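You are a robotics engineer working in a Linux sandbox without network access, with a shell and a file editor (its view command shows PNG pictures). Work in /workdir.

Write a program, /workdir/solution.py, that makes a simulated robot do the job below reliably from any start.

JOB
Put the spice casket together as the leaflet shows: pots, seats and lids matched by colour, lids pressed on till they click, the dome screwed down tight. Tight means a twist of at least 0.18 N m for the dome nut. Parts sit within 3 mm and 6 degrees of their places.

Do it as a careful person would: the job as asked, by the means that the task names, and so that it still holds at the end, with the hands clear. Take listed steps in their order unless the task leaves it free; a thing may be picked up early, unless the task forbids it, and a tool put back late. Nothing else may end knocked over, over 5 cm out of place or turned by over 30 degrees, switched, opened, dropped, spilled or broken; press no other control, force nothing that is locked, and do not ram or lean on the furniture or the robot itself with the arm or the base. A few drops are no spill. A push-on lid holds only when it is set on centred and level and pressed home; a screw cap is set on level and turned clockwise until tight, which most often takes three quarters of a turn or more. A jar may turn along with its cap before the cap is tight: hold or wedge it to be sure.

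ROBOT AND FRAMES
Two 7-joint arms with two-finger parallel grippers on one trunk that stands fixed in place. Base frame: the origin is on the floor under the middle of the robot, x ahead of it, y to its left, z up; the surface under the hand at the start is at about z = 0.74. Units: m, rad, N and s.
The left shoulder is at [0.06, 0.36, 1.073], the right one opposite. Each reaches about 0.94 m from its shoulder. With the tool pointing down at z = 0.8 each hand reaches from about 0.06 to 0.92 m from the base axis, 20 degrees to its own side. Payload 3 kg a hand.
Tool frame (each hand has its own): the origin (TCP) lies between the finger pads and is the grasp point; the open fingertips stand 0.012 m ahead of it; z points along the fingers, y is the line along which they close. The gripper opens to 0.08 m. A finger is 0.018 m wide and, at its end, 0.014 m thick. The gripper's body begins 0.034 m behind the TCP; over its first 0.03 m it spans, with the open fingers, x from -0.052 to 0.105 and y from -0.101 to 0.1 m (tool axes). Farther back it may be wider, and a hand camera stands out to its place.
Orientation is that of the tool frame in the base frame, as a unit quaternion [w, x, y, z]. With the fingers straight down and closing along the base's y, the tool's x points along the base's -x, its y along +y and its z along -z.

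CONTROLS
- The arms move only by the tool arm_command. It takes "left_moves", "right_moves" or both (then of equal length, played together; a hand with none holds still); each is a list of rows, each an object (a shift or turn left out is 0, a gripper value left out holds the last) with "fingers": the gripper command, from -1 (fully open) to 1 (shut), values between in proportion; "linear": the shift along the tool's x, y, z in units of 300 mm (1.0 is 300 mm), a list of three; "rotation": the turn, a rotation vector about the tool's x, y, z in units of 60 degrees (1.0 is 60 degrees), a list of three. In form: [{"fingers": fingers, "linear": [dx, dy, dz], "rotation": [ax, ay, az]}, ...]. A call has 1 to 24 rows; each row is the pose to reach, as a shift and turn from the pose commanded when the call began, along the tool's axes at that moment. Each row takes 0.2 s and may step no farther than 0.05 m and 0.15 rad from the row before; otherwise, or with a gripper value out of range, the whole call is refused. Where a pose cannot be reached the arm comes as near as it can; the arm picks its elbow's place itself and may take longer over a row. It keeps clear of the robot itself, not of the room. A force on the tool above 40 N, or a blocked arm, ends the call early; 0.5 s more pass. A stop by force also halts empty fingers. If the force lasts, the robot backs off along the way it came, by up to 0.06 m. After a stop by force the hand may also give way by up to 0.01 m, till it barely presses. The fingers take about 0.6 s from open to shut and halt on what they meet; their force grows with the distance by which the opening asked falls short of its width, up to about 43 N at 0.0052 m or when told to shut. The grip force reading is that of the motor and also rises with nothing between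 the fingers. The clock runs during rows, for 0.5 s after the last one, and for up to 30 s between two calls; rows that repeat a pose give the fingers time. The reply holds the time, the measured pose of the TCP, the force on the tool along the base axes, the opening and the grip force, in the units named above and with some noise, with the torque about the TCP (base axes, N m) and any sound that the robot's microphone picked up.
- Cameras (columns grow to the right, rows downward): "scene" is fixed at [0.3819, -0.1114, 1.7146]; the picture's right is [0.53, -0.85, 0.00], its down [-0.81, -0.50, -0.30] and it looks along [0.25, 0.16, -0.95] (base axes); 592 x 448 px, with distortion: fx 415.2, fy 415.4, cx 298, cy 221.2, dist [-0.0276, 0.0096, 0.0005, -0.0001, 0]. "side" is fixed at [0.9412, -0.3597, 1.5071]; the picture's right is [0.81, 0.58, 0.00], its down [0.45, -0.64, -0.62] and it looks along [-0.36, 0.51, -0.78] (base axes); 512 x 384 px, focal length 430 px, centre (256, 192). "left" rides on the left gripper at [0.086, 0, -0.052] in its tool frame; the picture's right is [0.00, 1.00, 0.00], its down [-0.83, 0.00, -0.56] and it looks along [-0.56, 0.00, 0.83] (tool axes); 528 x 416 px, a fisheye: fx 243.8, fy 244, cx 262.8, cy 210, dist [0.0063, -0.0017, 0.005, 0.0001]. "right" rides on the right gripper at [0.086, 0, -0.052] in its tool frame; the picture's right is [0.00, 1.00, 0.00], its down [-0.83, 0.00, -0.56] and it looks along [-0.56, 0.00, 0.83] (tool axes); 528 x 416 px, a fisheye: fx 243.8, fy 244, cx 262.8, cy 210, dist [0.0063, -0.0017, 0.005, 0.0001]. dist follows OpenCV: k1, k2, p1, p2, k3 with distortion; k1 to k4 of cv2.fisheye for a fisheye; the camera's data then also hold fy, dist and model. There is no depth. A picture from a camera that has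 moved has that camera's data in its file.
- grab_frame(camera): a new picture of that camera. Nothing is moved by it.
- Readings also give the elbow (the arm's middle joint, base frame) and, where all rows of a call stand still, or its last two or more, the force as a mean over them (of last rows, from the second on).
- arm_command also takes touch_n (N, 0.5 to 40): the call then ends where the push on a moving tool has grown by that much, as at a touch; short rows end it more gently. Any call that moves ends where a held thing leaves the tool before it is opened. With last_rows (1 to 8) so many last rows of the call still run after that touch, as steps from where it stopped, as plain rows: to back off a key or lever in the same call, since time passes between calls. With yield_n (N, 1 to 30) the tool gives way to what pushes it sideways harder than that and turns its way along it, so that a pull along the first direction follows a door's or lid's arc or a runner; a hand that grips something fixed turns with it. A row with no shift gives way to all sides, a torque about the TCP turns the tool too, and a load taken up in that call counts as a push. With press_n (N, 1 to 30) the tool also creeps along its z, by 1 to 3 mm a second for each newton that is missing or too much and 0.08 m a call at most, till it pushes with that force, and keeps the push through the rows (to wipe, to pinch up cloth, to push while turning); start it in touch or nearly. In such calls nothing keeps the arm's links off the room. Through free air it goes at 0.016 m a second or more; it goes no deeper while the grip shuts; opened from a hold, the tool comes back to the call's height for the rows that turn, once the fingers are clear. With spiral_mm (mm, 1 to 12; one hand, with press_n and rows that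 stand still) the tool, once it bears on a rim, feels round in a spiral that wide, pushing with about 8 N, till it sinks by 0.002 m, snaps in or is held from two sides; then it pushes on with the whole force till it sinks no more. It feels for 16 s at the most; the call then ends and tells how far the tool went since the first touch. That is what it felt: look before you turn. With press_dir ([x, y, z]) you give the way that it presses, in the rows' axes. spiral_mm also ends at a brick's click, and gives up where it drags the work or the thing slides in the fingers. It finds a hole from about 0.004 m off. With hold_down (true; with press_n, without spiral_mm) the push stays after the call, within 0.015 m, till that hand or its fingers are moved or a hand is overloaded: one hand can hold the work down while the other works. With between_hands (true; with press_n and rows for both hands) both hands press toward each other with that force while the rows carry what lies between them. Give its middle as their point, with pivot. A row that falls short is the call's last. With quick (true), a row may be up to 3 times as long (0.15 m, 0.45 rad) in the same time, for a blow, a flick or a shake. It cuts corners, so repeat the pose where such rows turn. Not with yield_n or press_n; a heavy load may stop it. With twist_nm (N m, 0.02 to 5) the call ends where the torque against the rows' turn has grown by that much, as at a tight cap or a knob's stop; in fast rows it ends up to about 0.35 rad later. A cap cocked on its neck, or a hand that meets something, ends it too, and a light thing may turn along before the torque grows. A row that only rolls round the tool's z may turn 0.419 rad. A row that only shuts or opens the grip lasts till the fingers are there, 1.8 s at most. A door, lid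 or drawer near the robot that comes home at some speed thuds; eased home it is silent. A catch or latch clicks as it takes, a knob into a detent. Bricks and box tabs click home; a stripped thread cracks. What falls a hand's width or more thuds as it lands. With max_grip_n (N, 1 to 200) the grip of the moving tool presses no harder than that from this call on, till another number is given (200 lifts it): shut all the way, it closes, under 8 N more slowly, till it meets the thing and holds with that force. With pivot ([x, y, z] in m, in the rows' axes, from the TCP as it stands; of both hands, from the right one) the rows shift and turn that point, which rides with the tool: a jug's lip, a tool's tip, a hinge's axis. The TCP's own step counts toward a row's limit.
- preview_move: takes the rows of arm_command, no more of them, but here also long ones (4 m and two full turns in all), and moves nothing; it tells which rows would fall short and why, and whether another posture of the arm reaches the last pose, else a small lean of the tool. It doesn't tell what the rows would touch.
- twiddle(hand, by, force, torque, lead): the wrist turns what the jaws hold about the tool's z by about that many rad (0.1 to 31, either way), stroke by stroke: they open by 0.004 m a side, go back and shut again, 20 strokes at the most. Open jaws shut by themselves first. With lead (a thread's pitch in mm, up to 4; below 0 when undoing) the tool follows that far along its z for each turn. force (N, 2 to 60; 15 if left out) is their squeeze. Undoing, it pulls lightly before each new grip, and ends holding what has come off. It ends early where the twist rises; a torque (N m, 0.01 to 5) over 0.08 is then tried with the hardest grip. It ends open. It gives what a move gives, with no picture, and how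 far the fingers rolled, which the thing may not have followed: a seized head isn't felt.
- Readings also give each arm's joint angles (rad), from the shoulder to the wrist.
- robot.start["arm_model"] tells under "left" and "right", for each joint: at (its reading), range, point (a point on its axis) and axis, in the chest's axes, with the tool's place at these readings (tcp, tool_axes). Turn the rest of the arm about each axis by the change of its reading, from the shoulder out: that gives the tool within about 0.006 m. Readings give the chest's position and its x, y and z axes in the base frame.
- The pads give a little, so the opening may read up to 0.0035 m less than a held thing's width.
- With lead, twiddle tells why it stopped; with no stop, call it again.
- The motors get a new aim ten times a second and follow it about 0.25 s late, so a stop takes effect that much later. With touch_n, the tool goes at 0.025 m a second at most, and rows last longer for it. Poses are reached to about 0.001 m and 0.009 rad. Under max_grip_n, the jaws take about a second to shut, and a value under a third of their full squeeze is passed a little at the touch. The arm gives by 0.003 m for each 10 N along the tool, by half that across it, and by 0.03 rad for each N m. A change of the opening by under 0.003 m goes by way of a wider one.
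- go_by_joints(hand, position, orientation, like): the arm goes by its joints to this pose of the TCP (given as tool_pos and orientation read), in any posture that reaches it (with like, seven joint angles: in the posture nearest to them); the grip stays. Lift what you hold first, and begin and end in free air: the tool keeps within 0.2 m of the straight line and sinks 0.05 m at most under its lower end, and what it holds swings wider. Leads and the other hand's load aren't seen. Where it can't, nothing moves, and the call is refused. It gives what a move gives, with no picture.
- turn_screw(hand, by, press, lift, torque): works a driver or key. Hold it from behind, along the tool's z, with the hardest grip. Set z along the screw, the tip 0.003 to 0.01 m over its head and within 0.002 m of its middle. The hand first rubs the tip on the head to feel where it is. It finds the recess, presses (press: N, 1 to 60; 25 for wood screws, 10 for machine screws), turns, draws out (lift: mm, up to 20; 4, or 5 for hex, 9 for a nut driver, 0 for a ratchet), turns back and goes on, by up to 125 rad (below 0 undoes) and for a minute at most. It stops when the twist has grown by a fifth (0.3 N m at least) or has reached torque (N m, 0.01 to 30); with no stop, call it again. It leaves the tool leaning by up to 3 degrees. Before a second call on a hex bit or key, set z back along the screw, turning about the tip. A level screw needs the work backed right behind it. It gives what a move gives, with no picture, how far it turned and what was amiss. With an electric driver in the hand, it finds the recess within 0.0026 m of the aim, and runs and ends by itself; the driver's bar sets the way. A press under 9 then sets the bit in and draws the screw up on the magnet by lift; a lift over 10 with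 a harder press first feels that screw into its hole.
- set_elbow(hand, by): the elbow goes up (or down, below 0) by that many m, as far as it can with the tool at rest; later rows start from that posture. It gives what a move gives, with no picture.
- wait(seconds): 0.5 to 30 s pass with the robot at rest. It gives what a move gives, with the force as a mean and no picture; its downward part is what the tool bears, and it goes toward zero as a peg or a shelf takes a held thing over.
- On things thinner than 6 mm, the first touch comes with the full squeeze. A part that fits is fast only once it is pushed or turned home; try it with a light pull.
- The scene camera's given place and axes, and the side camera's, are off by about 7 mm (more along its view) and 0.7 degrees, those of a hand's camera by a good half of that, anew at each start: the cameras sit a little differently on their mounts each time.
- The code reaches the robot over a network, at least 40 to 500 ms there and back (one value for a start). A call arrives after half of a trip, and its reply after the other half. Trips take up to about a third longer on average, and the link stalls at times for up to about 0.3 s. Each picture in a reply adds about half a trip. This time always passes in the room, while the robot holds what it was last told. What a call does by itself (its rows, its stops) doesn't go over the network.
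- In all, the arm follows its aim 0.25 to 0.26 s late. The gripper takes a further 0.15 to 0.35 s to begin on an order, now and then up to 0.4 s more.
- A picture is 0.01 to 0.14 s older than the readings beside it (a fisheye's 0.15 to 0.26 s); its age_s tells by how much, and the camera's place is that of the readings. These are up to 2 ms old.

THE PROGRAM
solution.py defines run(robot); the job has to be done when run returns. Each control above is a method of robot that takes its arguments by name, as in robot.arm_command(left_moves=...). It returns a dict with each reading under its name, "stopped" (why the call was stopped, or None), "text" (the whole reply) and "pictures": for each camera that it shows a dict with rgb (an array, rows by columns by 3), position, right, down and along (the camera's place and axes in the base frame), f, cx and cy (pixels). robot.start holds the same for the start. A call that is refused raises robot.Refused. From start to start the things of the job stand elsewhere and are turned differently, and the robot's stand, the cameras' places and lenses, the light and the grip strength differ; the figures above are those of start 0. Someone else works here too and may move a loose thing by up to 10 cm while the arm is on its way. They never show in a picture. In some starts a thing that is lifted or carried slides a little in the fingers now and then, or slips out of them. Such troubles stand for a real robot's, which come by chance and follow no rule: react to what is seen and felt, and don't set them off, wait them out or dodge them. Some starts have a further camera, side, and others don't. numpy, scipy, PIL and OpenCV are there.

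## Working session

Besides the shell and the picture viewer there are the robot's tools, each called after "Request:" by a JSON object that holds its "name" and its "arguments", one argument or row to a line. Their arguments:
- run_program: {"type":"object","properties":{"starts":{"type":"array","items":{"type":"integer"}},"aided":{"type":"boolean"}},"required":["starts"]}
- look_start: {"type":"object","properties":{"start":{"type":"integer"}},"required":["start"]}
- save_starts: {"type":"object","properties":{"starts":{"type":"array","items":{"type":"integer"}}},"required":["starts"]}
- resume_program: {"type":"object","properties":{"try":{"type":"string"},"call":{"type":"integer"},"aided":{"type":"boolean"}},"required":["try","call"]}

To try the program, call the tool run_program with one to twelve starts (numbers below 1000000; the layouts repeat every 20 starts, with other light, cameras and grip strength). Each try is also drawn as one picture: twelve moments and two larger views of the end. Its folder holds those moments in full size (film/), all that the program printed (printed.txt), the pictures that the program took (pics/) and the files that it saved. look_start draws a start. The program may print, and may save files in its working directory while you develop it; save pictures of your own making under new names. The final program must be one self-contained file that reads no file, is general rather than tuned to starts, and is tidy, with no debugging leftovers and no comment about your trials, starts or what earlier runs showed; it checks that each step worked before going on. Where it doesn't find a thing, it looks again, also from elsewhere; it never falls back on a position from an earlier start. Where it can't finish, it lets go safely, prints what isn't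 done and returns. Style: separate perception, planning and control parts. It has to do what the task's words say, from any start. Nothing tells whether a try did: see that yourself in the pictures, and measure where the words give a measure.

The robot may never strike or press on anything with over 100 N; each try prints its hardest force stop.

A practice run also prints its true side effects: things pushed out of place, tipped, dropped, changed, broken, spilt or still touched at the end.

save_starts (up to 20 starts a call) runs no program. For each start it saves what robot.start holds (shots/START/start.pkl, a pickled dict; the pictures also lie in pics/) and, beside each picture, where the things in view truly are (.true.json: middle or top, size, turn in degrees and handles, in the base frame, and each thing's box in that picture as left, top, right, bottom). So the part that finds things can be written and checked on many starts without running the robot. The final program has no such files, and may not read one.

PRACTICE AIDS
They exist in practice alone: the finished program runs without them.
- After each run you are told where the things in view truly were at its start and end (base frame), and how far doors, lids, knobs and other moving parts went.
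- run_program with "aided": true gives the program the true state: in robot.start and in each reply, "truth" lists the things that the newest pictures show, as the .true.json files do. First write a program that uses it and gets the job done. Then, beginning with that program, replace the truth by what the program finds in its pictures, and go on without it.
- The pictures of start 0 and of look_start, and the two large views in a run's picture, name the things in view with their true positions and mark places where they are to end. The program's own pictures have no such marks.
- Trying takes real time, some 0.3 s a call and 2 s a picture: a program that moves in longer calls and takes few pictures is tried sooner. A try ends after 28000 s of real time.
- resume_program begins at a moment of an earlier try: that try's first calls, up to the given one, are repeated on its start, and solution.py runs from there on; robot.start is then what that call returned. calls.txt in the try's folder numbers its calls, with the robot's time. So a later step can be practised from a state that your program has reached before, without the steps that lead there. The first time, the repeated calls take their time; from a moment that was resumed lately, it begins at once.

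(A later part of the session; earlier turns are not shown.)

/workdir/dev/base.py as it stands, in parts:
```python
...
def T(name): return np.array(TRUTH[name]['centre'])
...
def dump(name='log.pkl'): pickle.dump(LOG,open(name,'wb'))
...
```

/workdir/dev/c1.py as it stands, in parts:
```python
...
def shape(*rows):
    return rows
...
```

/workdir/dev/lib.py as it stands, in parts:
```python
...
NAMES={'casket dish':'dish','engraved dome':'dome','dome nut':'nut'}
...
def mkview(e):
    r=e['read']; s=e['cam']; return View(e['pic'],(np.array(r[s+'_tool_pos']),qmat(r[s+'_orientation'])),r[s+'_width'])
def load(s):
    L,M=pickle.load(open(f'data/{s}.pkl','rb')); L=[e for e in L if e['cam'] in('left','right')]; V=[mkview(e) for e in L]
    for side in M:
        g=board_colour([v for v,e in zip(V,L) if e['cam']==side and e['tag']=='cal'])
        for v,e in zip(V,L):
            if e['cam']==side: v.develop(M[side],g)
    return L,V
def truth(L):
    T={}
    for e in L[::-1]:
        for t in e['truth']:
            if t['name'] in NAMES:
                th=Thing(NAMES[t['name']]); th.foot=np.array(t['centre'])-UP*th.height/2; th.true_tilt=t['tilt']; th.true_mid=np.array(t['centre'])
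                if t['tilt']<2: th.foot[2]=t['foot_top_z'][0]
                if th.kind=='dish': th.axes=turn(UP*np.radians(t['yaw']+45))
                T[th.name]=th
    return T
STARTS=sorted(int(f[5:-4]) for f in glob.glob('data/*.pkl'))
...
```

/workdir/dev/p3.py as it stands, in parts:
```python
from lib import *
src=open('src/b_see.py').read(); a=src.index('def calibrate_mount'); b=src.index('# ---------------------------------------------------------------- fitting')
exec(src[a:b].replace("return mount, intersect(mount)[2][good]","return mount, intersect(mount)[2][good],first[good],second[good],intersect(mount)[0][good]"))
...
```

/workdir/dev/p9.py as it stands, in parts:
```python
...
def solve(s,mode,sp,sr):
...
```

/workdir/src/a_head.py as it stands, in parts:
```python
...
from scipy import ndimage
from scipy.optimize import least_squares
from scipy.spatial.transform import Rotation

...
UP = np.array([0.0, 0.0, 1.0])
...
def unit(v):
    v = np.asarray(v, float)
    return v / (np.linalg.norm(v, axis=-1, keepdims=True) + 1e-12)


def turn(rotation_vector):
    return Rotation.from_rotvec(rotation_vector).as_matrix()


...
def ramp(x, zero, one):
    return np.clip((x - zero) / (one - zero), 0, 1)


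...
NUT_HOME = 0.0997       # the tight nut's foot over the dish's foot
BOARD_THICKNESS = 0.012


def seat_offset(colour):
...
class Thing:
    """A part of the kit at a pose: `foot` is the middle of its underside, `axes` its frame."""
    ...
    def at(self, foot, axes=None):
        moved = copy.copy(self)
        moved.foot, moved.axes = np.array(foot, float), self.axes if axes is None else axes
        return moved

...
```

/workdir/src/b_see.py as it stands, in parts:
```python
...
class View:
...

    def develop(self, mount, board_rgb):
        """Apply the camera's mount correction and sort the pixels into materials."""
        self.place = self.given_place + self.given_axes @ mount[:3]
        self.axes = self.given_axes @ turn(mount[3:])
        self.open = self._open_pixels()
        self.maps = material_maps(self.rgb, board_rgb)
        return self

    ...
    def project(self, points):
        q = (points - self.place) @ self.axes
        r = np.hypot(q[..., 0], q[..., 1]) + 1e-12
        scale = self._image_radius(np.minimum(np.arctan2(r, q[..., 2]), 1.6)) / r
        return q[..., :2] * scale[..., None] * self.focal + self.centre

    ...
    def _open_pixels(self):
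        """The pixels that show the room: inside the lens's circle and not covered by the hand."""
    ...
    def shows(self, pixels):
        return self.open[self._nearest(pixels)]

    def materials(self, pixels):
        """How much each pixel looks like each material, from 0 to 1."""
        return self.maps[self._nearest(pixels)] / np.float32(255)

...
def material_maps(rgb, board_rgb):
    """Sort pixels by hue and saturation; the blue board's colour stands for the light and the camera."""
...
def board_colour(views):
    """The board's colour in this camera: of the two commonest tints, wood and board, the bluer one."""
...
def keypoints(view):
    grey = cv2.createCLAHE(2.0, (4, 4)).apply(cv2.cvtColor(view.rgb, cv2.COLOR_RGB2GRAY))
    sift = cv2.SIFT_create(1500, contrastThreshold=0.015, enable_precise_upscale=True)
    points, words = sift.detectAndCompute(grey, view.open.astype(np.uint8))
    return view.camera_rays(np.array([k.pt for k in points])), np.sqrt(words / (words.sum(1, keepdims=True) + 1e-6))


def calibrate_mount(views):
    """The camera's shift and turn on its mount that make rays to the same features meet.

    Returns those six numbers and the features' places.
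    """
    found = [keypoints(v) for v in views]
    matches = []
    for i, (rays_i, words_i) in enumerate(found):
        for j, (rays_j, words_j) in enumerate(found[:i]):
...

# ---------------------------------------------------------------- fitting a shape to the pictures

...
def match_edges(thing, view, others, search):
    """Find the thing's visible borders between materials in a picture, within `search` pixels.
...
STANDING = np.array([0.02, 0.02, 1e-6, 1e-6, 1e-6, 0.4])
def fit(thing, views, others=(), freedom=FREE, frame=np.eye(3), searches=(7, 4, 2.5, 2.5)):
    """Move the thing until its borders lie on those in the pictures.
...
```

```bash
cd /workdir; cat > dev/q1.py <<'E'
from lib import *
def ori(yaw=0.,pitch=0.): return turn(UP*yaw)@turn([0,-pitch,0])@np.diag([-1.,1,-1])
Rc=np.column_stack([[0,1,0],np.cross(CAMERA_ALONG,[0,1,0]),CAMERA_ALONG])
rng=np.random.default_rng(int(sys.argv[1]))
# left hand, origin = its survey centre on the table (y>0 own side)
X=np.c_[rng.uniform(-.3,.25,500),rng.uniform(-.4,.4,500),rng.choice([0,0,0,0.04],500)]; X=X[(X[:,0]<-0.1)|(rng.random(500)<0.35)]
G=np.stack(np.meshgrid(np.linspace(-.2,.2,5),np.linspace(-.22,.22,5),[0.02]),-1).reshape(-1,3)
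def cams(S):
    R=np.array([ori(y,p) for *_,y,p in S]); T=S[:,:3]; return T+R@CAMERA_PLACE,R@Rc,R
def vis(P,Q,X):
    d=X[None]-P[:,None]; r=np.linalg.norm(d,axis=-1); u=d/r[...,None]; q=np.einsum('nij,nki->nkj',Q,u); th=np.arccos(q[...,2]); k=th/np.hypot(q[...,0],q[...,1])*244; x,y=q[...,0]*k,q[...,1]*k
    return (th<1.0)&(y>-200)&((y<65)|((abs(x)<70)&(y<160))),u,r
def cost(S,show=False):
    P,Q,R=cams(S); ok,u,r=vis(P,Q,X); n=len(S); i,j=np.triu_indices(n,1)
    ang=np.arccos(np.clip((u[i]*u[j]).sum(-1),-1,1)); w=ok[i]*ok[j]*np.exp(-(ang/0.6)**2-(np.log(r[i]/r[j])/0.7)**2)*(np.maximum(r[i],r[j])<0.5)*(ang>0.05)
    pi,k=np.nonzero(w>0.05); W=w[pi,k]*3/0.4**2; i,j=i[pi],j[pi]; a,b,t=u[i,k],u[j,k],P[j]-P[i]; kk=244/np.sqrt((np.cross(a,t)**2+np.cross(b,t)**2).sum(1))
    Ji=np.c_[np.einsum('nji,nj->ni',Q[i],-np.cross(a,b)),np.einsum('nji,nj->ni',Q[i],np.cross(a,np.cross(b,t)))]*kk[:,None]
    Jj=np.c_[np.einsum('nji,nj->ni',Q[j],np.cross(a,b)),np.einsum('nji,nj->ni',Q[j],np.cross(b,np.cross(t,a)))]*kk[:,None]
    J=np.zeros((len(i),n,6)); J[np.arange(len(i)),i]=Ji; J[np.arange(len(i)),j]=Jj; J=np.c_[J.sum(1),J.reshape(len(i),-1)]
    C=np.linalg.inv((J.T*W)@J+np.diag(np.r_[np.full(6,1e4),np.tile([2e-4**-2]*3+[4e-4**-2]*3,n)]))[:6,:6]; sd=np.sqrt(np.diag(C))*1000
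    ok,u,r=vis(P,Q,G); el=np.arccos(-u[...,2]); q=ok*ramp(r,0.48,0.3)
    cov=np.maximum(3.2-q.sum(0),0)**2+np.maximum(1.6-(q*ramp(el,0.4,0.6)).sum(0),0)**2+np.maximum(0.7-(q*ramp(el,0.7,0.45)).sum(0),0)**2*2
    sp=np.einsum('nk,nki->ki',q,u)/(q.sum(0)[:,None]+1e-6); cov+=np.maximum(np.linalg.norm(sp,axis=1)-0.87,0)*10
    Wr=S[:,:3]-0.207*R[:,:,2]; pen=np.maximum(Wr[:,0]-0.03,0).sum()*8+np.maximum(-Wr[:,1]-0.10,0).sum()*8+np.maximum(P[:,0]-0.07,0).sum()*8+np.maximum(-Wr[:,0]-0.28,0).sum()*8
    if show: print(sd,cov.mean(),pen,len(i),W.sum()*0.16)
    return np.linalg.norm(sd[:3])+0.15*np.linalg.norm(sd[3:])+cov.mean()*0.5+pen
old=[]
for d,y,p in [(0.34,0,-0.55),(0.30,0.9,-0.35),(0.30,0.7,0.2),(0.30,-0.2,0.3),(0.30,-1.1,0.3),(0.28,-1.9,0.),(0.30,-1.6,-0.55),(0.24,-0.5,-0.1)]:
    R=ori(y,p); T=-R@CAMERA_ALONG*d-R@CAMERA_PLACE; T[2]=max(T[2],0.17); old.append(np.r_[T,y,p])
S=np.array(old+[old[0]]); S[-1,1]+=.1; c=cost(S,True); lo=[-.25,-.2,.16,-2.2,-.55]; hi=[.07,.2,.33,1.3,.35]
for it in range(9000):
    N=S.copy(); k=rng.integers(len(S)); N[k]=np.clip(N[k]+rng.normal(size=5)*[.05,.06,.04,.5,.2]*rng.choice([.2,.6,2]),lo,hi); e=cost(N)
    if e<c+0.01*(1-it/7000)*rng.random()*(it<7000): S,c=N,e
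cost(S,True); print(S[np.argsort(-S[:,3])])
E
(OMP_NUM_THREADS=1 python dev/q1.py 0 > v/o0.txt &  OMP_NUM_THREADS=1 python dev/q1.py 1 > v/o1.txt; wait); cat v/o0.txt v/o1.txt
```

```text
[0.12 0.14 0.57 0.26 0.3  0.47] 1.3108825926084615 2.1410768310223043 4052 5743.118944656702
[0.11 0.15 0.19 0.32 0.28 0.41] 0.10646385036094813 0.0 1944 1949.517995196716
[[-0.   -0.2   0.17  1.3  -0.55]
 [ 0.07 -0.04  0.16  0.74  0.35]
 [-0.07  0.13  0.19  0.71 -0.55]
 [-0.16 -0.07  0.19  0.45  0.27]
 [ 0.01  0.2   0.17 -1.75  0.35]
 [ 0.01 -0.03  0.16 -1.89  0.35]
 [ 0.01 -0.13  0.32 -2.15  0.18]
 [ 0.04  0.11  0.18 -2.19 -0.55]
 [ 0.01  0.01  0.24 -2.2  -0.5 ]]
[0.12 0.14 0.57 0.27 0.31 0.48] 1.3108825926084615 2.1410768310223043 3843 5429.277223195751
[0.1  0.16 0.19 0.31 0.27 0.39] 0.124888534822407 0.0009319766221719261 1879 1830.0167368954078
[[-0.   -0.2   0.22  1.3  -0.55]
 [ 0.05 -0.05  0.16  0.77  0.35]
 [-0.06  0.2   0.17  0.69 -0.55]
 [-0.16 -0.08  0.16  0.29  0.25]
 [ 0.02  0.09  0.16  0.06  0.35]
 [-0.06 -0.02  0.16 -0.71 -0.55]
 [-0.   -0.07  0.16 -1.89  0.35]
 [ 0.04 -0.02  0.24 -2.2  -0.47]
 [ 0.02  0.2   0.19 -2.2   0.04]]
```

```bash
cd /workdir; python - <<'E'
s=open('src/b_see.py').read()
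a=s.index('def calibrate_mount'); b=s.index('# ---------------------------------------------------------------- fitting')
s=s[:a]+'''def match_features(views):
    """For each feature that two pictures share: the pictures' numbers and its ray in each camera."""
    found = [keypoints(v) for v in views]
    matches = []
    for i, (rays_i, words_i) in enumerate(found):
        for j, (rays_j, words_j) in enumerate(found[:i]):
            likeness = words_i @ words_j.T
            best = likeness.argmax(1)
            distance = np.sqrt(np.maximum(2 - 2 * np.partition(likeness, -2, axis=1)[:, -2:], 0))
            sure = (distance[:, 1] < 0.82 * distance[:, 0]) & (likeness.argmax(0)[best] == np.arange(len(best)))
            matches.append((np.full(sure.sum(), i), np.full(sure.sum(), j), rays_i[sure], rays_j[best[sure]]))
    return [np.concatenate(column) for column in zip(*matches)]


@dataclass
class Calibration:
    mount: np.ndarray       # the camera's shift and turn on its mount, in its own axes
    rise: float             # how much higher than TABLE this arm finds the table
    board_rgb: np.ndarray


def calibrate(views):
    """Find the mount that makes rays to the same features meet; each picture gets a little slack."""
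    i, j, rays_i, rays_j = match_features(views)
    given_axes, given_places = np.array([v.given_axes for v in views]), np.array([v.given_place for v in views])
    stiffness = np.r_[np.full(6, 0.01), np.tile(np.repeat([1.5e-4, 3e-4], 3), len(views))] ** -2.0
    unknown, each = np.zeros(len(stiffness)), np.arange(len(i))
    for gate in (20, 12, 8, 5, 3, 2, 1.5, 1.2, 1, 1, 1):
        errors = unknown[:6] + unknown[6:].reshape(-1, 6)
        axes = given_axes @ turn(errors[:, 3:])
        places = given_places + np.einsum("nij,nj->ni", given_axes, errors[:, :3])
        a, b = np.einsum("nij,nj->ni", axes[i], rays_i), np.einsum("nij,nj->ni", axes[j], rays_j)
        base, normal, cosine = places[j] - places[i], np.cross(a, b), (a * b).sum(1)
        to_pixels = views[0].focal[0] / np.sqrt((np.cross(a, base) ** 2 + np.cross(b, base) ** 2).sum(1))
        miss = (normal * base).sum(1) * to_pixels
        depth = ((base * a).sum(1) - cosine * (base * b).sum(1)) / (1 - cosine ** 2 + 1e-9)
        points = places[i] + a * depth[:, None]
        good = (np.abs(miss) < gate) & (depth > 0.08) & (depth < 1) & (points[:, 2] > TABLE - 0.15)
        slope = np.zeros((len(i), len(views), 2, 3))
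        slope[each, i] = np.stack([-normal, np.cross(a, np.cross(b, base))], 1) @ axes[i]
        slope[each, j] = np.stack([normal, np.cross(b, np.cross(base, a))], 1) @ axes[j]
        slope = np.c_[slope.sum(1).reshape(-1, 6), slope.reshape(len(i), -1)] * to_pixels[:, None]
        weight = good / (1 + (3 * miss / gate) ** 2) / 0.4 ** 2
        unknown -= np.linalg.solve((slope.T * weight) @ slope + np.diag(stiffness),
                                   (slope.T * weight) @ miss + stiffness * unknown)
    heights = np.sort(points[good & (cosine < 0.97), 2])
    crowd = np.searchsorted(heights, heights + 0.003) - np.arange(len(heights))
    table = np.median(heights[crowd.argmax():crowd.argmax() + crowd.max()])
    return Calibration(unknown[:6], table - TABLE, board_colour(views))


'''+s[b:]
s=s.replace('''    def develop(self, mount, board_rgb):
        """Apply the camera's mount correction and sort the pixels into materials."""
        self.place = self.given_place + self.given_axes @ mount[:3]
        self.axes = self.given_axes @ turn(mount[3:])
        self.open = self._open_pixels()
        self.maps = material_maps(self.rgb, board_rgb)
''','''    def develop(self, calibration):
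        """Correct the camera's pose and sort the pixels into materials."""
        self.place = self.given_place + self.given_axes @ calibration.mount[:3]
        self.axes = self.given_axes @ turn(calibration.mount[3:])
        self.open = self._open_pixels()
        self.place = self.place - UP * calibration.rise
        self.maps = material_maps(self.rgb, calibration.board_rgb)
''')
open('src/b_see.py','w').write(s)
s=open('src/a_head.py').read()
s=s.replace("BOARD_THICKNESS = 0.012\n","BOARD_THICKNESS = 0.012\nTABLE = 0.74            # each arm's heights are shifted so that the table, as it sees it, lies here\n").replace("from scipy.optimize import least_squares\n","")
open('src/a_head.py','w').write(s)
s=open('dev/lib.py').read()
a=s.index('def load'); b=s.index('def truth')
s=s[:a]+'''def load(s,path=None):
    L=pickle.load(open(path,'rb')) if path else pickle.load(open(f'data/{s}.pkl','rb'))[0]
    L=[e for e in L if e['cam'] in('left','right')]; V=[mkview(e) for e in L]; f=f'data/cal{s}.pk'
    if not os.path.exists(f):
        pickle.dump({side:vars(calibrate([v for v,e in zip(V,L) if e['cam']==side and (e['tag']=='cal' or e['tag'].startswith(('hover','above')))])) for side in set(e['cam'] for e in L)},open(f,'wb'))
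    C=pickle.load(open(f,'rb'))
    for v,e in zip(V,L): v.develop(Calibration(**C[e['cam']])); v.side=e['cam']
    return L,V
'''+s[b:]
open('dev/lib.py','w').write(s)
E
cat > dev/p10.py <<'E'
from lib import *
DATA=[]
for s in STARTS[::1]:
    L,V=load(s); T=truth(L); F=pickle.load(open(f'data/fit{s}.pk','rb')); T={n:t if t.true_tilt<2 else t.at(*F[n]) for n,t in T.items()}
    print(s,{k:round(c['rise']*1000,2) for k,c in pickle.load(open(f'data/cal{s}.pk','rb')).items()},end='')
    for n,t in T.items():
        side=[e['cam'] for e in L if e['tag'].startswith('hover') and NAMES[e['tag'][6:]]==n][0]
        W=sorted([v for v in V if v.side==side and v.shows(v.project(t.middle))],key=lambda v:np.linalg.norm(v.place-t.middle))[:7]
        if t.true_tilt>2: continue
        f=fit(t,W,T.values(),STANDING,searches=(3,2.5))
        for v in W:
            P,N,sh,cl=match_edges(f,v,[o for o in T.values() if o.name!=n],2.5)
            DATA.append((n,(P-f.foot)@f.axes,N@f.axes,sh,cl,(f.foot-t.foot)*1000))
pickle.dump(DATA,open('v/edges.pkl','wb'))
for kind in ('pot','lid','nut','dome','dish'):
    D=[d for d in DATA if d[0].endswith(kind)]; th=Thing(D[0][0]); P,N,sh,cl=[np.concatenate([d[k] for d in D]) for k in (1,2,3,4)]
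    print('\n',kind,np.mean([d[5] for d in D],0),np.std([d[5] for d in D],0))
    for pc in th.pieces:
        Q=P-pc.offset; r=np.hypot(Q[:,0],Q[:,1]); z=Q[:,2]; rad=unit(Q*[1,1,0]); B=np.zeros((len(P),len(pc.r)))
        for k in range(len(pc.r)-1):
            d=np.array([pc.r[k+1]-pc.r[k],pc.z[k+1]-pc.z[k]]); u=((r-pc.r[k])*d[0]+(z-pc.z[k])*d[1])/(d@d); on=(np.hypot(r-pc.r[k]-u*d[0],z-pc.z[k]-u*d[1])<1e-6)&(u>-1e-4)&(u<1+1e-4)
            B[on]=0; B[on,k]=1-u[on]; B[on,k+1]=u[on]
        J=np.c_[B*(N*rad).sum(1)[:,None],B*N[:,2:]]/1000; x=np.zeros(J.shape[1])
        for _ in range(6): w=(cl>0.3)/(1+((sh-J@x)/0.6)**2)**2; x=np.linalg.solve((J.T*w)@J+np.eye(len(x))*8,(J.T*w)@sh)
        n=len(pc.r); print(*['(%.1f>%.1f,%.1f>%.1f n%d c%.1f)'%(pc.r[k]*1000,pc.r[k]*1000+x[k],pc.z[k]*1000,pc.z[k]*1000+x[n+k],B[:,k].sum(),(B[:,k]*(cl>0.3)).sum()/B[:,k].sum()) for k in range(n) if B[:,k].sum()>30])
E
time python dev/p10.py
```

```text
21 {'left': np.float64(0.1), 'right': np.float64(0.84)}22 {'left': np.float64(0.04), 'right': np.float64(1.24)}24 {'left': np.float64(0.09), 'right': np.float64(0.86)}25 {'left': np.float64(-0.23), 'right': np.float64(0.67)}26 {'left': np.float64(-0.11), 'right': np.float64(0.84)}27 {'left': np.float64(0.21), 'right': np.float64(1.22)}28 {'left': np.float64(-0.21), 'right': np.float64(1.27)}30 {'left': np.float64(-0.41), 'right': np.float64(0.37)}31 {'left': np.float64(-0.01), 'right': np.float64(0.56)}32 {'left': np.float64(-0.31), 'right': np.float64(0.66)}36 {'left': np.float64(0.01), 'right': np.float64(1.07)}37 {'left': np.float64(-0.25), 'right': np.float64(0.54)}38 {'left': np.float64(0.17), 'right': np.float64(1.22)}39 {'left': np.float64(-0.19), 'right': np.float64(0.84)}
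 pot [0.34 0.31 0.  ] [0.39 0.37 0.  ]
(22.0>21.7,0.0>0.7 n6529 c0.7) (22.0>21.9,10.0>9.8 n8061 c0.9) (22.0>21.6,28.0>27.6 n8005 c1.0) (22.0>22.1,38.0>37.8 n7844 c1.0)

 lid [0.48 0.35 0.  ] [0.43 0.37 0.  ]
(18.5>18.4,0.0>1.3 n1667 c1.0) (22.0>22.1,6.0>6.6 n5332 c0.8) (22.0>22.1,8.0>7.4 n9260 c0.6) (20.0>19.9,8.0>8.6 n14223 c1.0) (6.0>5.6,10.0>9.0 n3269 c0.9) (6.5>6.9,20.5>20.3 n5549 c1.0) (4.5>4.4,22.5>22.1 n285 c1.0)

 nut [ 0.15  0.33 -0.  ] [0.37 0.32 0.  ]
(9.5>9.4,0.0>0.4 n193 c1.0) (14.0>13.9,6.0>5.8 n1445 c1.0) (14.0>13.4,18.0>18.4 n1854 c1.0) (3.7>4.0,26.0>26.2 n46 c1.0) (0.0>0.2,30.0>30.2 n36 c1.0)

 dome [-0.19  0.16  0.  ] [0.24 0.41 0.  ]
(76.0>77.0,0.0>0.7 n1659 c1.0) (76.0>76.9,3.0>2.9 n2088 c1.0) (75.0>75.0,38.0>38.9 n1788 c1.0) (70.0>70.4,51.0>50.7 n2343 c1.0) (58.0>58.3,61.0>61.3 n739 c0.9) (14.0>14.5,72.0>71.4 n1460 c1.0) (14.0>13.0,87.0>87.0 n155 c1.0) (15.0>14.9,87.0>87.3 n399 c1.0) (15.0>15.2,89.0>89.0 n1545 c1.0) (5.0>4.9,89.0>88.8 n843 c0.2)

 dish [-0.04  0.25  0.  ] [0.31 0.4  0.  ]
(77.0>76.4,0.0>1.4 n1367 c1.0) (77.0>77.1,10.5>9.9 n2272 c1.0) (70.5>69.6,22.0>21.1 n1549 c1.0) (68.0>67.4,22.0>22.0 n343 c1.0) (68.0>67.4,4.0>5.1 n3091 c1.0) (0.0>0.4,4.0>5.7 n2616 c1.0)
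(4.0>3.8,4.0>4.7 n1239 c0.9) (4.0>3.9,100.0>99.7 n1138 c0.8) (4.0>3.9,109.0>108.9 n373 c0.8) (3.0>3.0,110.0>110.0 n53 c0.6)
(25.4>24.7,4.0>4.6 n1593 c1.0) (25.4>25.4,12.0>12.2 n2332 c1.0)
(25.4>24.8,4.0>4.8 n1591 c1.0) (25.4>25.2,12.0>12.2 n2410 c1.0)
(25.4>25.1,4.0>5.1 n1343 c1.0) (25.4>25.4,12.0>12.2 n2523 c1.0)
(25.4>25.0,4.0>4.2 n1395 c1.0) (25.4>25.5,12.0>12.1 n2511 c1.0)
real	2m47.605s
user	4m1.411s
sys	0m4.863s
```

```bash
cd /workdir && ls -la . src dev data runs && cat src/a_head.py
```

```text
.:
total 64
drwxr-xr-x 10 agent agent 4096 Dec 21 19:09 .
drwxr-xr-x 22 root  root  4096 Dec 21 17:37 ..
drwxr-xr-x  2 agent agent 4096 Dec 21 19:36 data
drwxr-xr-x  2 agent agent 4096 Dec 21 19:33 dev
-rw-r--r--  1 agent agent  601 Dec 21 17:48 mont.py
drwxr-xr-x  2 agent agent 4096 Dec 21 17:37 pics
-rw-r--r--  1 agent agent  203 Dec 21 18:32 pr.sh
drwxr-xr-x 24 agent agent 4096 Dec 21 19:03 runs
-rw-r--r--  1 agent agent  665 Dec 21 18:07 sheet.py
drwxr-xr-x 22 agent agent 4096 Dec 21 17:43 shots
-rw-r--r--  1 agent agent 7084 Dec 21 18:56 solution.py
drwxr-xr-x  2 agent agent 4096 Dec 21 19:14 src
drwxr-xr-x  3 agent agent 4096 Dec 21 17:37 start0
-rw-r--r--  1 agent agent 1155 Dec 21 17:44 tab.py
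drwxr-xr-x  2 agent agent 4096 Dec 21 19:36 v

data:
total 255796
drwxr-xr-x  2 agent agent     4096 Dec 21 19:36 .
drwxr-xr-x 10 agent agent     4096 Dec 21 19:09 ..
-rw-r--r--  1 agent agent 18697880 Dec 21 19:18 21.pkl
-rw-r--r--  1 agent agent 18699113 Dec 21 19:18 22.pkl
-rw-r--r--  1 agent agent 18697980 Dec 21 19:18 24.pkl
-rw-r--r--  1 agent agent 18697999 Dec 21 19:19 25.pkl
-rw-r--r--  1 agent agent 18696653 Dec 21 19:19 26.pkl
-rw-r--r--  1 agent agent 18699495 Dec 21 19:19 27.pkl
-rw-r--r--  1 agent agent 18698958 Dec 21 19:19 28.pkl
-rw-r--r--  1 agent agent 18698959 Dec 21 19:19 30.pkl
-rw-r--r--  1 agent agent 18698862 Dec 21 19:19 31.pkl
-rw-r--r--  1 agent agent 18699725 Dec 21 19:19 32.pkl
-rw-r--r--  1 agent agent 18698825 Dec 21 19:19 36.pkl
-rw-r--r--  1 agent agent 18698287 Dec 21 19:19 37.pkl
-rw-r--r--  1 agent agent 18698102 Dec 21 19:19 38.pkl
-rw-r--r--  1 agent agent 18698963 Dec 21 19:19 39.pkl
-rw-r--r--  1 agent agent      491 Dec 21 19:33 cal21.pk
-rw-r--r--  1 agent agent      491 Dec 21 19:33 cal22.pk
-rw-r--r--  1 agent agent      491 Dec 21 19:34 cal24.pk
-rw-r--r--  1 agent agent      491 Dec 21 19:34 cal25.pk
-rw-r--r--  1 agent agent      491 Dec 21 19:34 cal26.pk
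-rw-r--r--  1 agent agent      491 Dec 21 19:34 cal27.pk
-rw-r--r--  1 agent agent      491 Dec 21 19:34 cal28.pk
-rw-r--r--  1 agent agent      491 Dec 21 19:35 cal30.pk
-rw-r--r--  1 agent agent      491 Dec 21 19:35 cal31.pk
-rw-r--r--  1 agent agent      491 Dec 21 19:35 cal32.pk
-rw-r--r--  1 agent agent      491 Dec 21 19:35 cal36.pk
-rw-r--r--  1 agent agent      491 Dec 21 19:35 cal37.pk
-rw-r--r--  1 agent agent      491 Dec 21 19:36 cal38.pk
-rw-r--r--  1 agent agent      491 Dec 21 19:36 cal39.pk
-rw-r--r--  1 agent agent     1992 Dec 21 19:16 fit21.pk
-rw-r--r--  1 agent agent     1992 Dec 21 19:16 fit22.pk
-rw-r--r--  1 agent agent     1992 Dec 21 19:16 fit24.pk
-rw-r--r--  1 agent agent     1992 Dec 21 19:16 fit25.pk
-rw-r--r--  1 agent agent     1992 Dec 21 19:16 fit26.pk
-rw-r--r--  1 agent agent     1992 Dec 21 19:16 fit27.pk
-rw-r--r--  1 agent agent     1992 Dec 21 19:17 fit28.pk
-rw-r--r--  1 agent agent     1992 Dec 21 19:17 fit30.pk
-rw-r--r--  1 agent agent     1992 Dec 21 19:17 fit31.pk
-rw-r--r--  1 agent agent     1992 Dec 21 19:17 fit32.pk
-rw-r--r--  1 agent agent     1992 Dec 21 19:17 fit36.pk
-rw-r--r--  1 agent agent     1992 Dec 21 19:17 fit37.pk
-rw-r--r--  1 agent agent     1992 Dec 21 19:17 fit38.pk
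-rw-r--r--  1 agent agent     1992 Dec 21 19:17 fit39.pk

dev:
total 144
drwxr-xr-x  2 agent agent 4096 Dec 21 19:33 .
drwxr-xr-x 10 agent agent 4096 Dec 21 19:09 ..
-rw-r--r--  1 agent agent 5400 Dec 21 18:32 base.py
-rw-r--r--  1 agent agent 3944 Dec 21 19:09 c1.py
-rw-r--r--  1 agent agent 1233 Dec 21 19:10 c2.py
-rw-r--r--  1 agent agent 3061 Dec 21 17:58 cam.py
-rw-r--r--  1 agent agent 1188 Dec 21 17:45 e1.py
-rw-r--r--  1 agent agent  852 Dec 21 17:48 e2.py
-rw-r--r--  1 agent agent 2355 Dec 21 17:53 e3.py
-rw-r--r--  1 agent agent 2381 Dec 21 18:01 e4.py
-rw-r--r--  1 agent agent 1341 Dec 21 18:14 e5.py
-rw-r--r--  1 agent agent 1911 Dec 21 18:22 e6.py
-rw-r--r--  1 agent agent 1256 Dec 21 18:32 e7.py
-rw-r--r--  1 agent agent 1413 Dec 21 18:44 e8.py
-rw-r--r--  1 agent agent 1684 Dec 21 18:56 g1.py
-rw-r--r--  1 agent agent 2982 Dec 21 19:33 lib.py
-rw-r--r--  1 agent agent 1296 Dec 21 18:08 meas.py
-rw-r--r--  1 agent agent  164 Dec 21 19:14 p1.py
-rw-r--r--  1 agent agent 1954 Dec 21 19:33 p10.py
-rw-r--r--  1 agent agent  720 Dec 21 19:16 p2.py
-rw-r--r--  1 agent agent 1123 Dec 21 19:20 p3.py
-rw-r--r--  1 agent agent  459 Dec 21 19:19 p4.py
-rw-r--r--  1 agent agent  520 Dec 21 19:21 p5.py
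-rw-r--r--  1 agent agent 1137 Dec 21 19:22 p6.py
-rw-r--r--  1 agent agent 1359 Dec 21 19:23 p7.py
-rw-r--r--  1 agent agent  764 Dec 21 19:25 p8.py
-rw-r--r--  1 agent agent 2502 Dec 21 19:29 p9.py
-rw-r--r--  1 agent agent  422 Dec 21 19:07 prep.py
-rw-r--r--  1 agent agent 3058 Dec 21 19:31 q1.py
-rw-r--r--  1 agent agent  466 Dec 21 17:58 t1.py
-rw-r--r--  1 agent agent 4032 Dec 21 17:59 t2.py
-rw-r--r--  1 agent agent  388 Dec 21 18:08 t3.py
-rw-r--r--  1 agent agent  606 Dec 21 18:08 t4.py
-rw-r--r--  1 agent agent 2962 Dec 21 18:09 t5.py
-rw-r--r--  1 agent agent  761 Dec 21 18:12 t6.py

runs:
total 96
drwxr-xr-x 24 agent agent 4096 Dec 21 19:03 .
drwxr-xr-x 10 agent agent 4096 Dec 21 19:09 ..
drwxr-xr-x  4 agent agent 4096 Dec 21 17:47 002_start0
drwxr-xr-x  4 agent agent 4096 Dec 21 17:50 003_start0
drwxr-xr-x  4 agent agent 4096 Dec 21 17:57 004_start8
drwxr-xr-x  4 agent agent 4096 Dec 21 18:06 005_start13
drwxr-xr-x  4 agent agent 4096 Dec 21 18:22 006_start13
drwxr-xr-x  4 agent agent 4096 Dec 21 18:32 007_start13
drwxr-xr-x  4 agent agent 4096 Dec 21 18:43 008_start13
drwxr-xr-x  4 agent agent 4096 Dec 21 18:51 009_start13
drwxr-xr-x  4 agent agent 4096 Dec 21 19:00 010_start25
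drwxr-xr-x  4 agent agent 4096 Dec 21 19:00 010_start30
drwxr-xr-x  4 agent agent 4096 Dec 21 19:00 010_start31
drwxr-xr-x  4 agent agent 4096 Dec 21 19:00 010_start32
drwxr-xr-x  4 agent agent 4096 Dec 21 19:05 011_start21
drwxr-xr-x  4 agent agent 4096 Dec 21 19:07 011_start22
drwxr-xr-x  4 agent agent 4096 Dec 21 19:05 011_start24
drwxr-xr-x  4 agent agent 4096 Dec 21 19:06 011_start26
drwxr-xr-x  4 agent agent 4096 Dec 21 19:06 011_start27
drwxr-xr-x  4 agent agent 4096 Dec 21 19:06 011_start28
drwxr-xr-x  4 agent agent 4096 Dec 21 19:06 011_start36
drwxr-xr-x  4 agent agent 4096 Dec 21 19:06 011_start37
drwxr-xr-x  4 agent agent 4096 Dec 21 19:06 011_start38
drwxr-xr-x  4 agent agent 4096 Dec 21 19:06 011_start39

src:
total 32
drwxr-xr-x  2 agent agent  4096 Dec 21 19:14 .
drwxr-xr-x 10 agent agent  4096 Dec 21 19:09 ..
-rw-r--r--  1 agent agent  7464 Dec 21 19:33 a_head.py
-rw-r--r--  1 agent agent 16368 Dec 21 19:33 b_see.py
"""Assemble the spice casket: pots into their seats, lids onto the pots, dome on, nut tight.

The file has four parts: the shapes of the kit and the hand, perception, planning and control.
Lengths are in metres and angles in radians unless a name or a comment says otherwise.
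"""
import copy
from dataclasses import dataclass

import cv2
import numpy as np
from scipy import ndimage
from scipy.spatial.transform import Rotation

# ======================================================================================
# Geometry: helpers, the kit's shapes and the hand's shape
# ======================================================================================

UP = np.array([0.0, 0.0, 1.0])
WOOD, BOARD, BRASS, RED, GREEN, BLUE, WHITE, GREY, MIRROR = range(9)
COLOURS = {"red": RED, "green": GREEN, "blue": BLUE, "white": WHITE}


def unit(v):
    v = np.asarray(v, float)
    return v / (np.linalg.norm(v, axis=-1, keepdims=True) + 1e-12)


def turn(rotation_vector):
    return Rotation.from_rotvec(rotation_vector).as_matrix()


def rotvec(matrix):
    return Rotation.from_matrix(matrix).as_rotvec()


def swing(a, b):
    """The shortest rotation that takes direction a to direction b."""
    normal = np.cross(a, b)
    sine = np.linalg.norm(normal)
    if sine < 1e-9:
        normal = np.cross(a, np.eye(3)[np.argmin(np.abs(a))])
    return turn(unit(normal) * np.arctan2(sine, a @ b))


def angle_between(a, b):
    return np.arccos(np.clip(a @ b, -1, 1))


def heading(angle):
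    """The level unit vector (or vectors) at this angle from the base's x."""
    return np.stack([np.cos(angle), np.sin(angle), np.zeros_like(angle, float)], -1)


def bearing(v):
    return np.arctan2(v[..., 1], v[..., 0])


def wrap(angle):
    return (angle + np.pi) % (2 * np.pi) - np.pi


def ramp(x, zero, one):
    return np.clip((x - zero) / (one - zero), 0, 1)


class Piece:
    """A surface of revolution; each row is (radius mm, height mm, material up to the next row)."""

    def __init__(self, rows, offset=(0, 0, 0)):
        rows = np.array(rows, float)
        self.r, self.z = rows[:, 0] / 1000, rows[:, 1] / 1000
        self.material = rows[:-1, 2].astype(int)
        self.offset = np.array(offset, float)
        self.middle = self.offset + UP * (self.z.min() + self.z.max()) / 2
        self.extent = np.hypot(self.r, self.z + self.offset[2] - self.middle[2]).max()


def pot_piece(paint, offset=(0, 0, 0)):
    return Piece([(0, 0, BRASS), (22, 0, BRASS), (22, 10, paint), (22, 28, BRASS), (22, 38, BRASS),
                  (19.3, 38, BRASS), (19.3, 2, BRASS), (0, 2, BRASS)], offset)


def lid_piece(paint, offset=(0, 0, 0)):
    return Piece([(0, 0, BRASS), (18.5, 0, BRASS), (19, 6, BRASS), (22, 6, BRASS), (22, 8, BRASS),
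                  (20, 8, paint), (6, 10, MIRROR), (6.5, 20.5, BRASS), (4.5, 22.5, BRASS), (0, 23, BRASS)], offset)


def seat_piece(paint, offset):
    return Piece([(25.4, 4, paint), (25.4, 12, paint), (23, 12, paint), (23, 5, paint), (0, 5, paint)], offset)


DISH_PIECE = Piece([(0, 0, BRASS), (77, 0, BRASS), (77, 10.5, BRASS), (70.5, 10.5, BRASS), (70.5, 22, BRASS),
                    (68, 22, BRASS), (68, 4, BRASS), (0, 4, BRASS)])
POST_PIECE = Piece([(4, 4, MIRROR), (4, 100, GREY), (4, 109, GREY), (3, 110, GREY), (0, 110, GREY)])
DOME_PIECE = Piece([(72, 0, BRASS), (76, 0, BRASS), (76, 3, GREY), (75, 38, GREY), (70, 51, GREY),
                    (58, 61, GREY), (41.5, 67.5, GREY), (14, 72, BRASS), (14, 87, BRASS), (15, 87, BRASS),
                    (15, 89, BRASS), (5, 89, MIRROR), (5, 72, MIRROR)])
NUT_PIECE = Piece([(0, 0, BRASS), (9.5, 0, BRASS), (10, 3, BRASS), (14, 6, BRASS), (14, 18, BRASS),
                   (3, 24, BRASS), (3.7, 26, BRASS), (0, 30, BRASS)])

SEAT_ANGLE = {"red": 0.0, "green": np.pi / 2, "blue": np.pi, "white": -np.pi / 2}
SEAT_CIRCLE = 0.040
SEAT_FLOOR = 0.005      # a seated pot's foot over the dish's foot
LID_HOME = 0.032        # a home lid's foot over its pot's foot
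DOME_HOME = 0.0105      # the seated dome's foot over the dish's foot
POST_TOP = 0.110
NUT_HOME = 0.0997       # the tight nut's foot over the dish's foot
BOARD_THICKNESS = 0.012
TABLE = 0.74            # each arm's heights are shifted so that the table, as it sees it, lies here


def seat_offset(colour):
    return SEAT_CIRCLE * heading(SEAT_ANGLE[colour])


def pieces_of(kind, colour):
    if kind == "dish":
        return [DISH_PIECE, POST_PIECE] + [seat_piece(COLOURS[c], seat_offset(c)) for c in COLOURS]
    if kind in ("pot", "lid"):
        return [(pot_piece if kind == "pot" else lid_piece)(COLOURS[colour])]
    return [{"dome": DOME_PIECE, "nut": NUT_PIECE}[kind]]


class Thing:
    """A part of the kit at a pose: `foot` is the middle of its underside, `axes` its frame."""

    def __init__(self, name, foot=(0, 0, 0), axes=np.eye(3)):
        self.name = name
        self.colour, _, self.kind = name.rpartition(" ")
        self.pieces = pieces_of(self.kind, self.colour)
        self.radius = max(p.r.max() for p in self.pieces)
        self.height = max(p.z.max() for p in self.pieces)
        self.foot, self.axes = np.array(foot, float), axes
        self.support = 0.0      # the share of its outline that the pictures bore out

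    def at(self, foot, axes=None):
        moved = copy.copy(self)
        moved.foot, moved.axes = np.array(foot, float), self.axes if axes is None else axes
        return moved

    def point(self, local):
        return self.foot + np.asarray(local) @ self.axes.T

    @property
    def axis(self):
        return self.axes[:, 2]

    @property
    def middle(self):
        return self.foot + self.axis * self.height / 2

    @property
    def tilt(self):
        return angle_between(self.axis, UP)

    def surface(self, step=0.004):
        """Points spread over the whole surface."""
        points = []
        for piece in self.pieces:
            along = np.r_[0, np.cumsum(np.hypot(np.diff(piece.r), np.diff(piece.z)))]
            for s in np.union1d(along, np.arange(0, along[-1], step)):
                r, z = np.interp(s, along, piece.r), np.interp(s, along, piece.z)
                ring = heading(np.linspace(0, 2 * np.pi, 2 + int(2 * np.pi * r / step), endpoint=False))
                points.append(piece.offset + r * ring + z * UP)
        return self.point(np.vstack(points))


CAMERA_PLACE = np.array([0.086, 0.0, -0.052])      # in the tool's frame
CAMERA_ALONG = unit([-0.5627, 0.0, 0.8266])
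FULL_OPENING = 0.08


def finger_boxes(opening):
    """Both fingers as boxes (lowest corner, highest corner) in the tool's frame."""
    half = opening / 2
    one = [((-0.009, half, -0.012), (0.009, half + 0.0145, 0.012)),
           ((-0.010, half + 0.008, -0.021), (0.010, half + 0.023, -0.010)),
           ((-0.011, half + 0.014, -0.036), (0.011, half + 0.030, -0.019))]
    other = [((lo[0], -hi[1], lo[2]), (hi[0], -lo[1], hi[2])) for lo, hi in one]
    return np.array(one + other)


BODY_BOXES = np.array([((-0.021, -0.102, -0.060), (0.021, 0.102, -0.034)),      # palm
                       ((-0.032, -0.102, -0.105), (0.032, 0.102, -0.055)),
                       ((-0.053, -0.017, -0.085), (-0.028, 0.017, -0.044)),     # plug box
                       ((0.025, -0.008, -0.103), (0.085, 0.008, -0.070)),       # camera stalk
                       ((0.074, -0.018, -0.090), (0.110, 0.018, -0.048)),       # camera
                       ((-0.060, -0.060, -0.270), (0.060, 0.060, -0.100))])     # wrist
```

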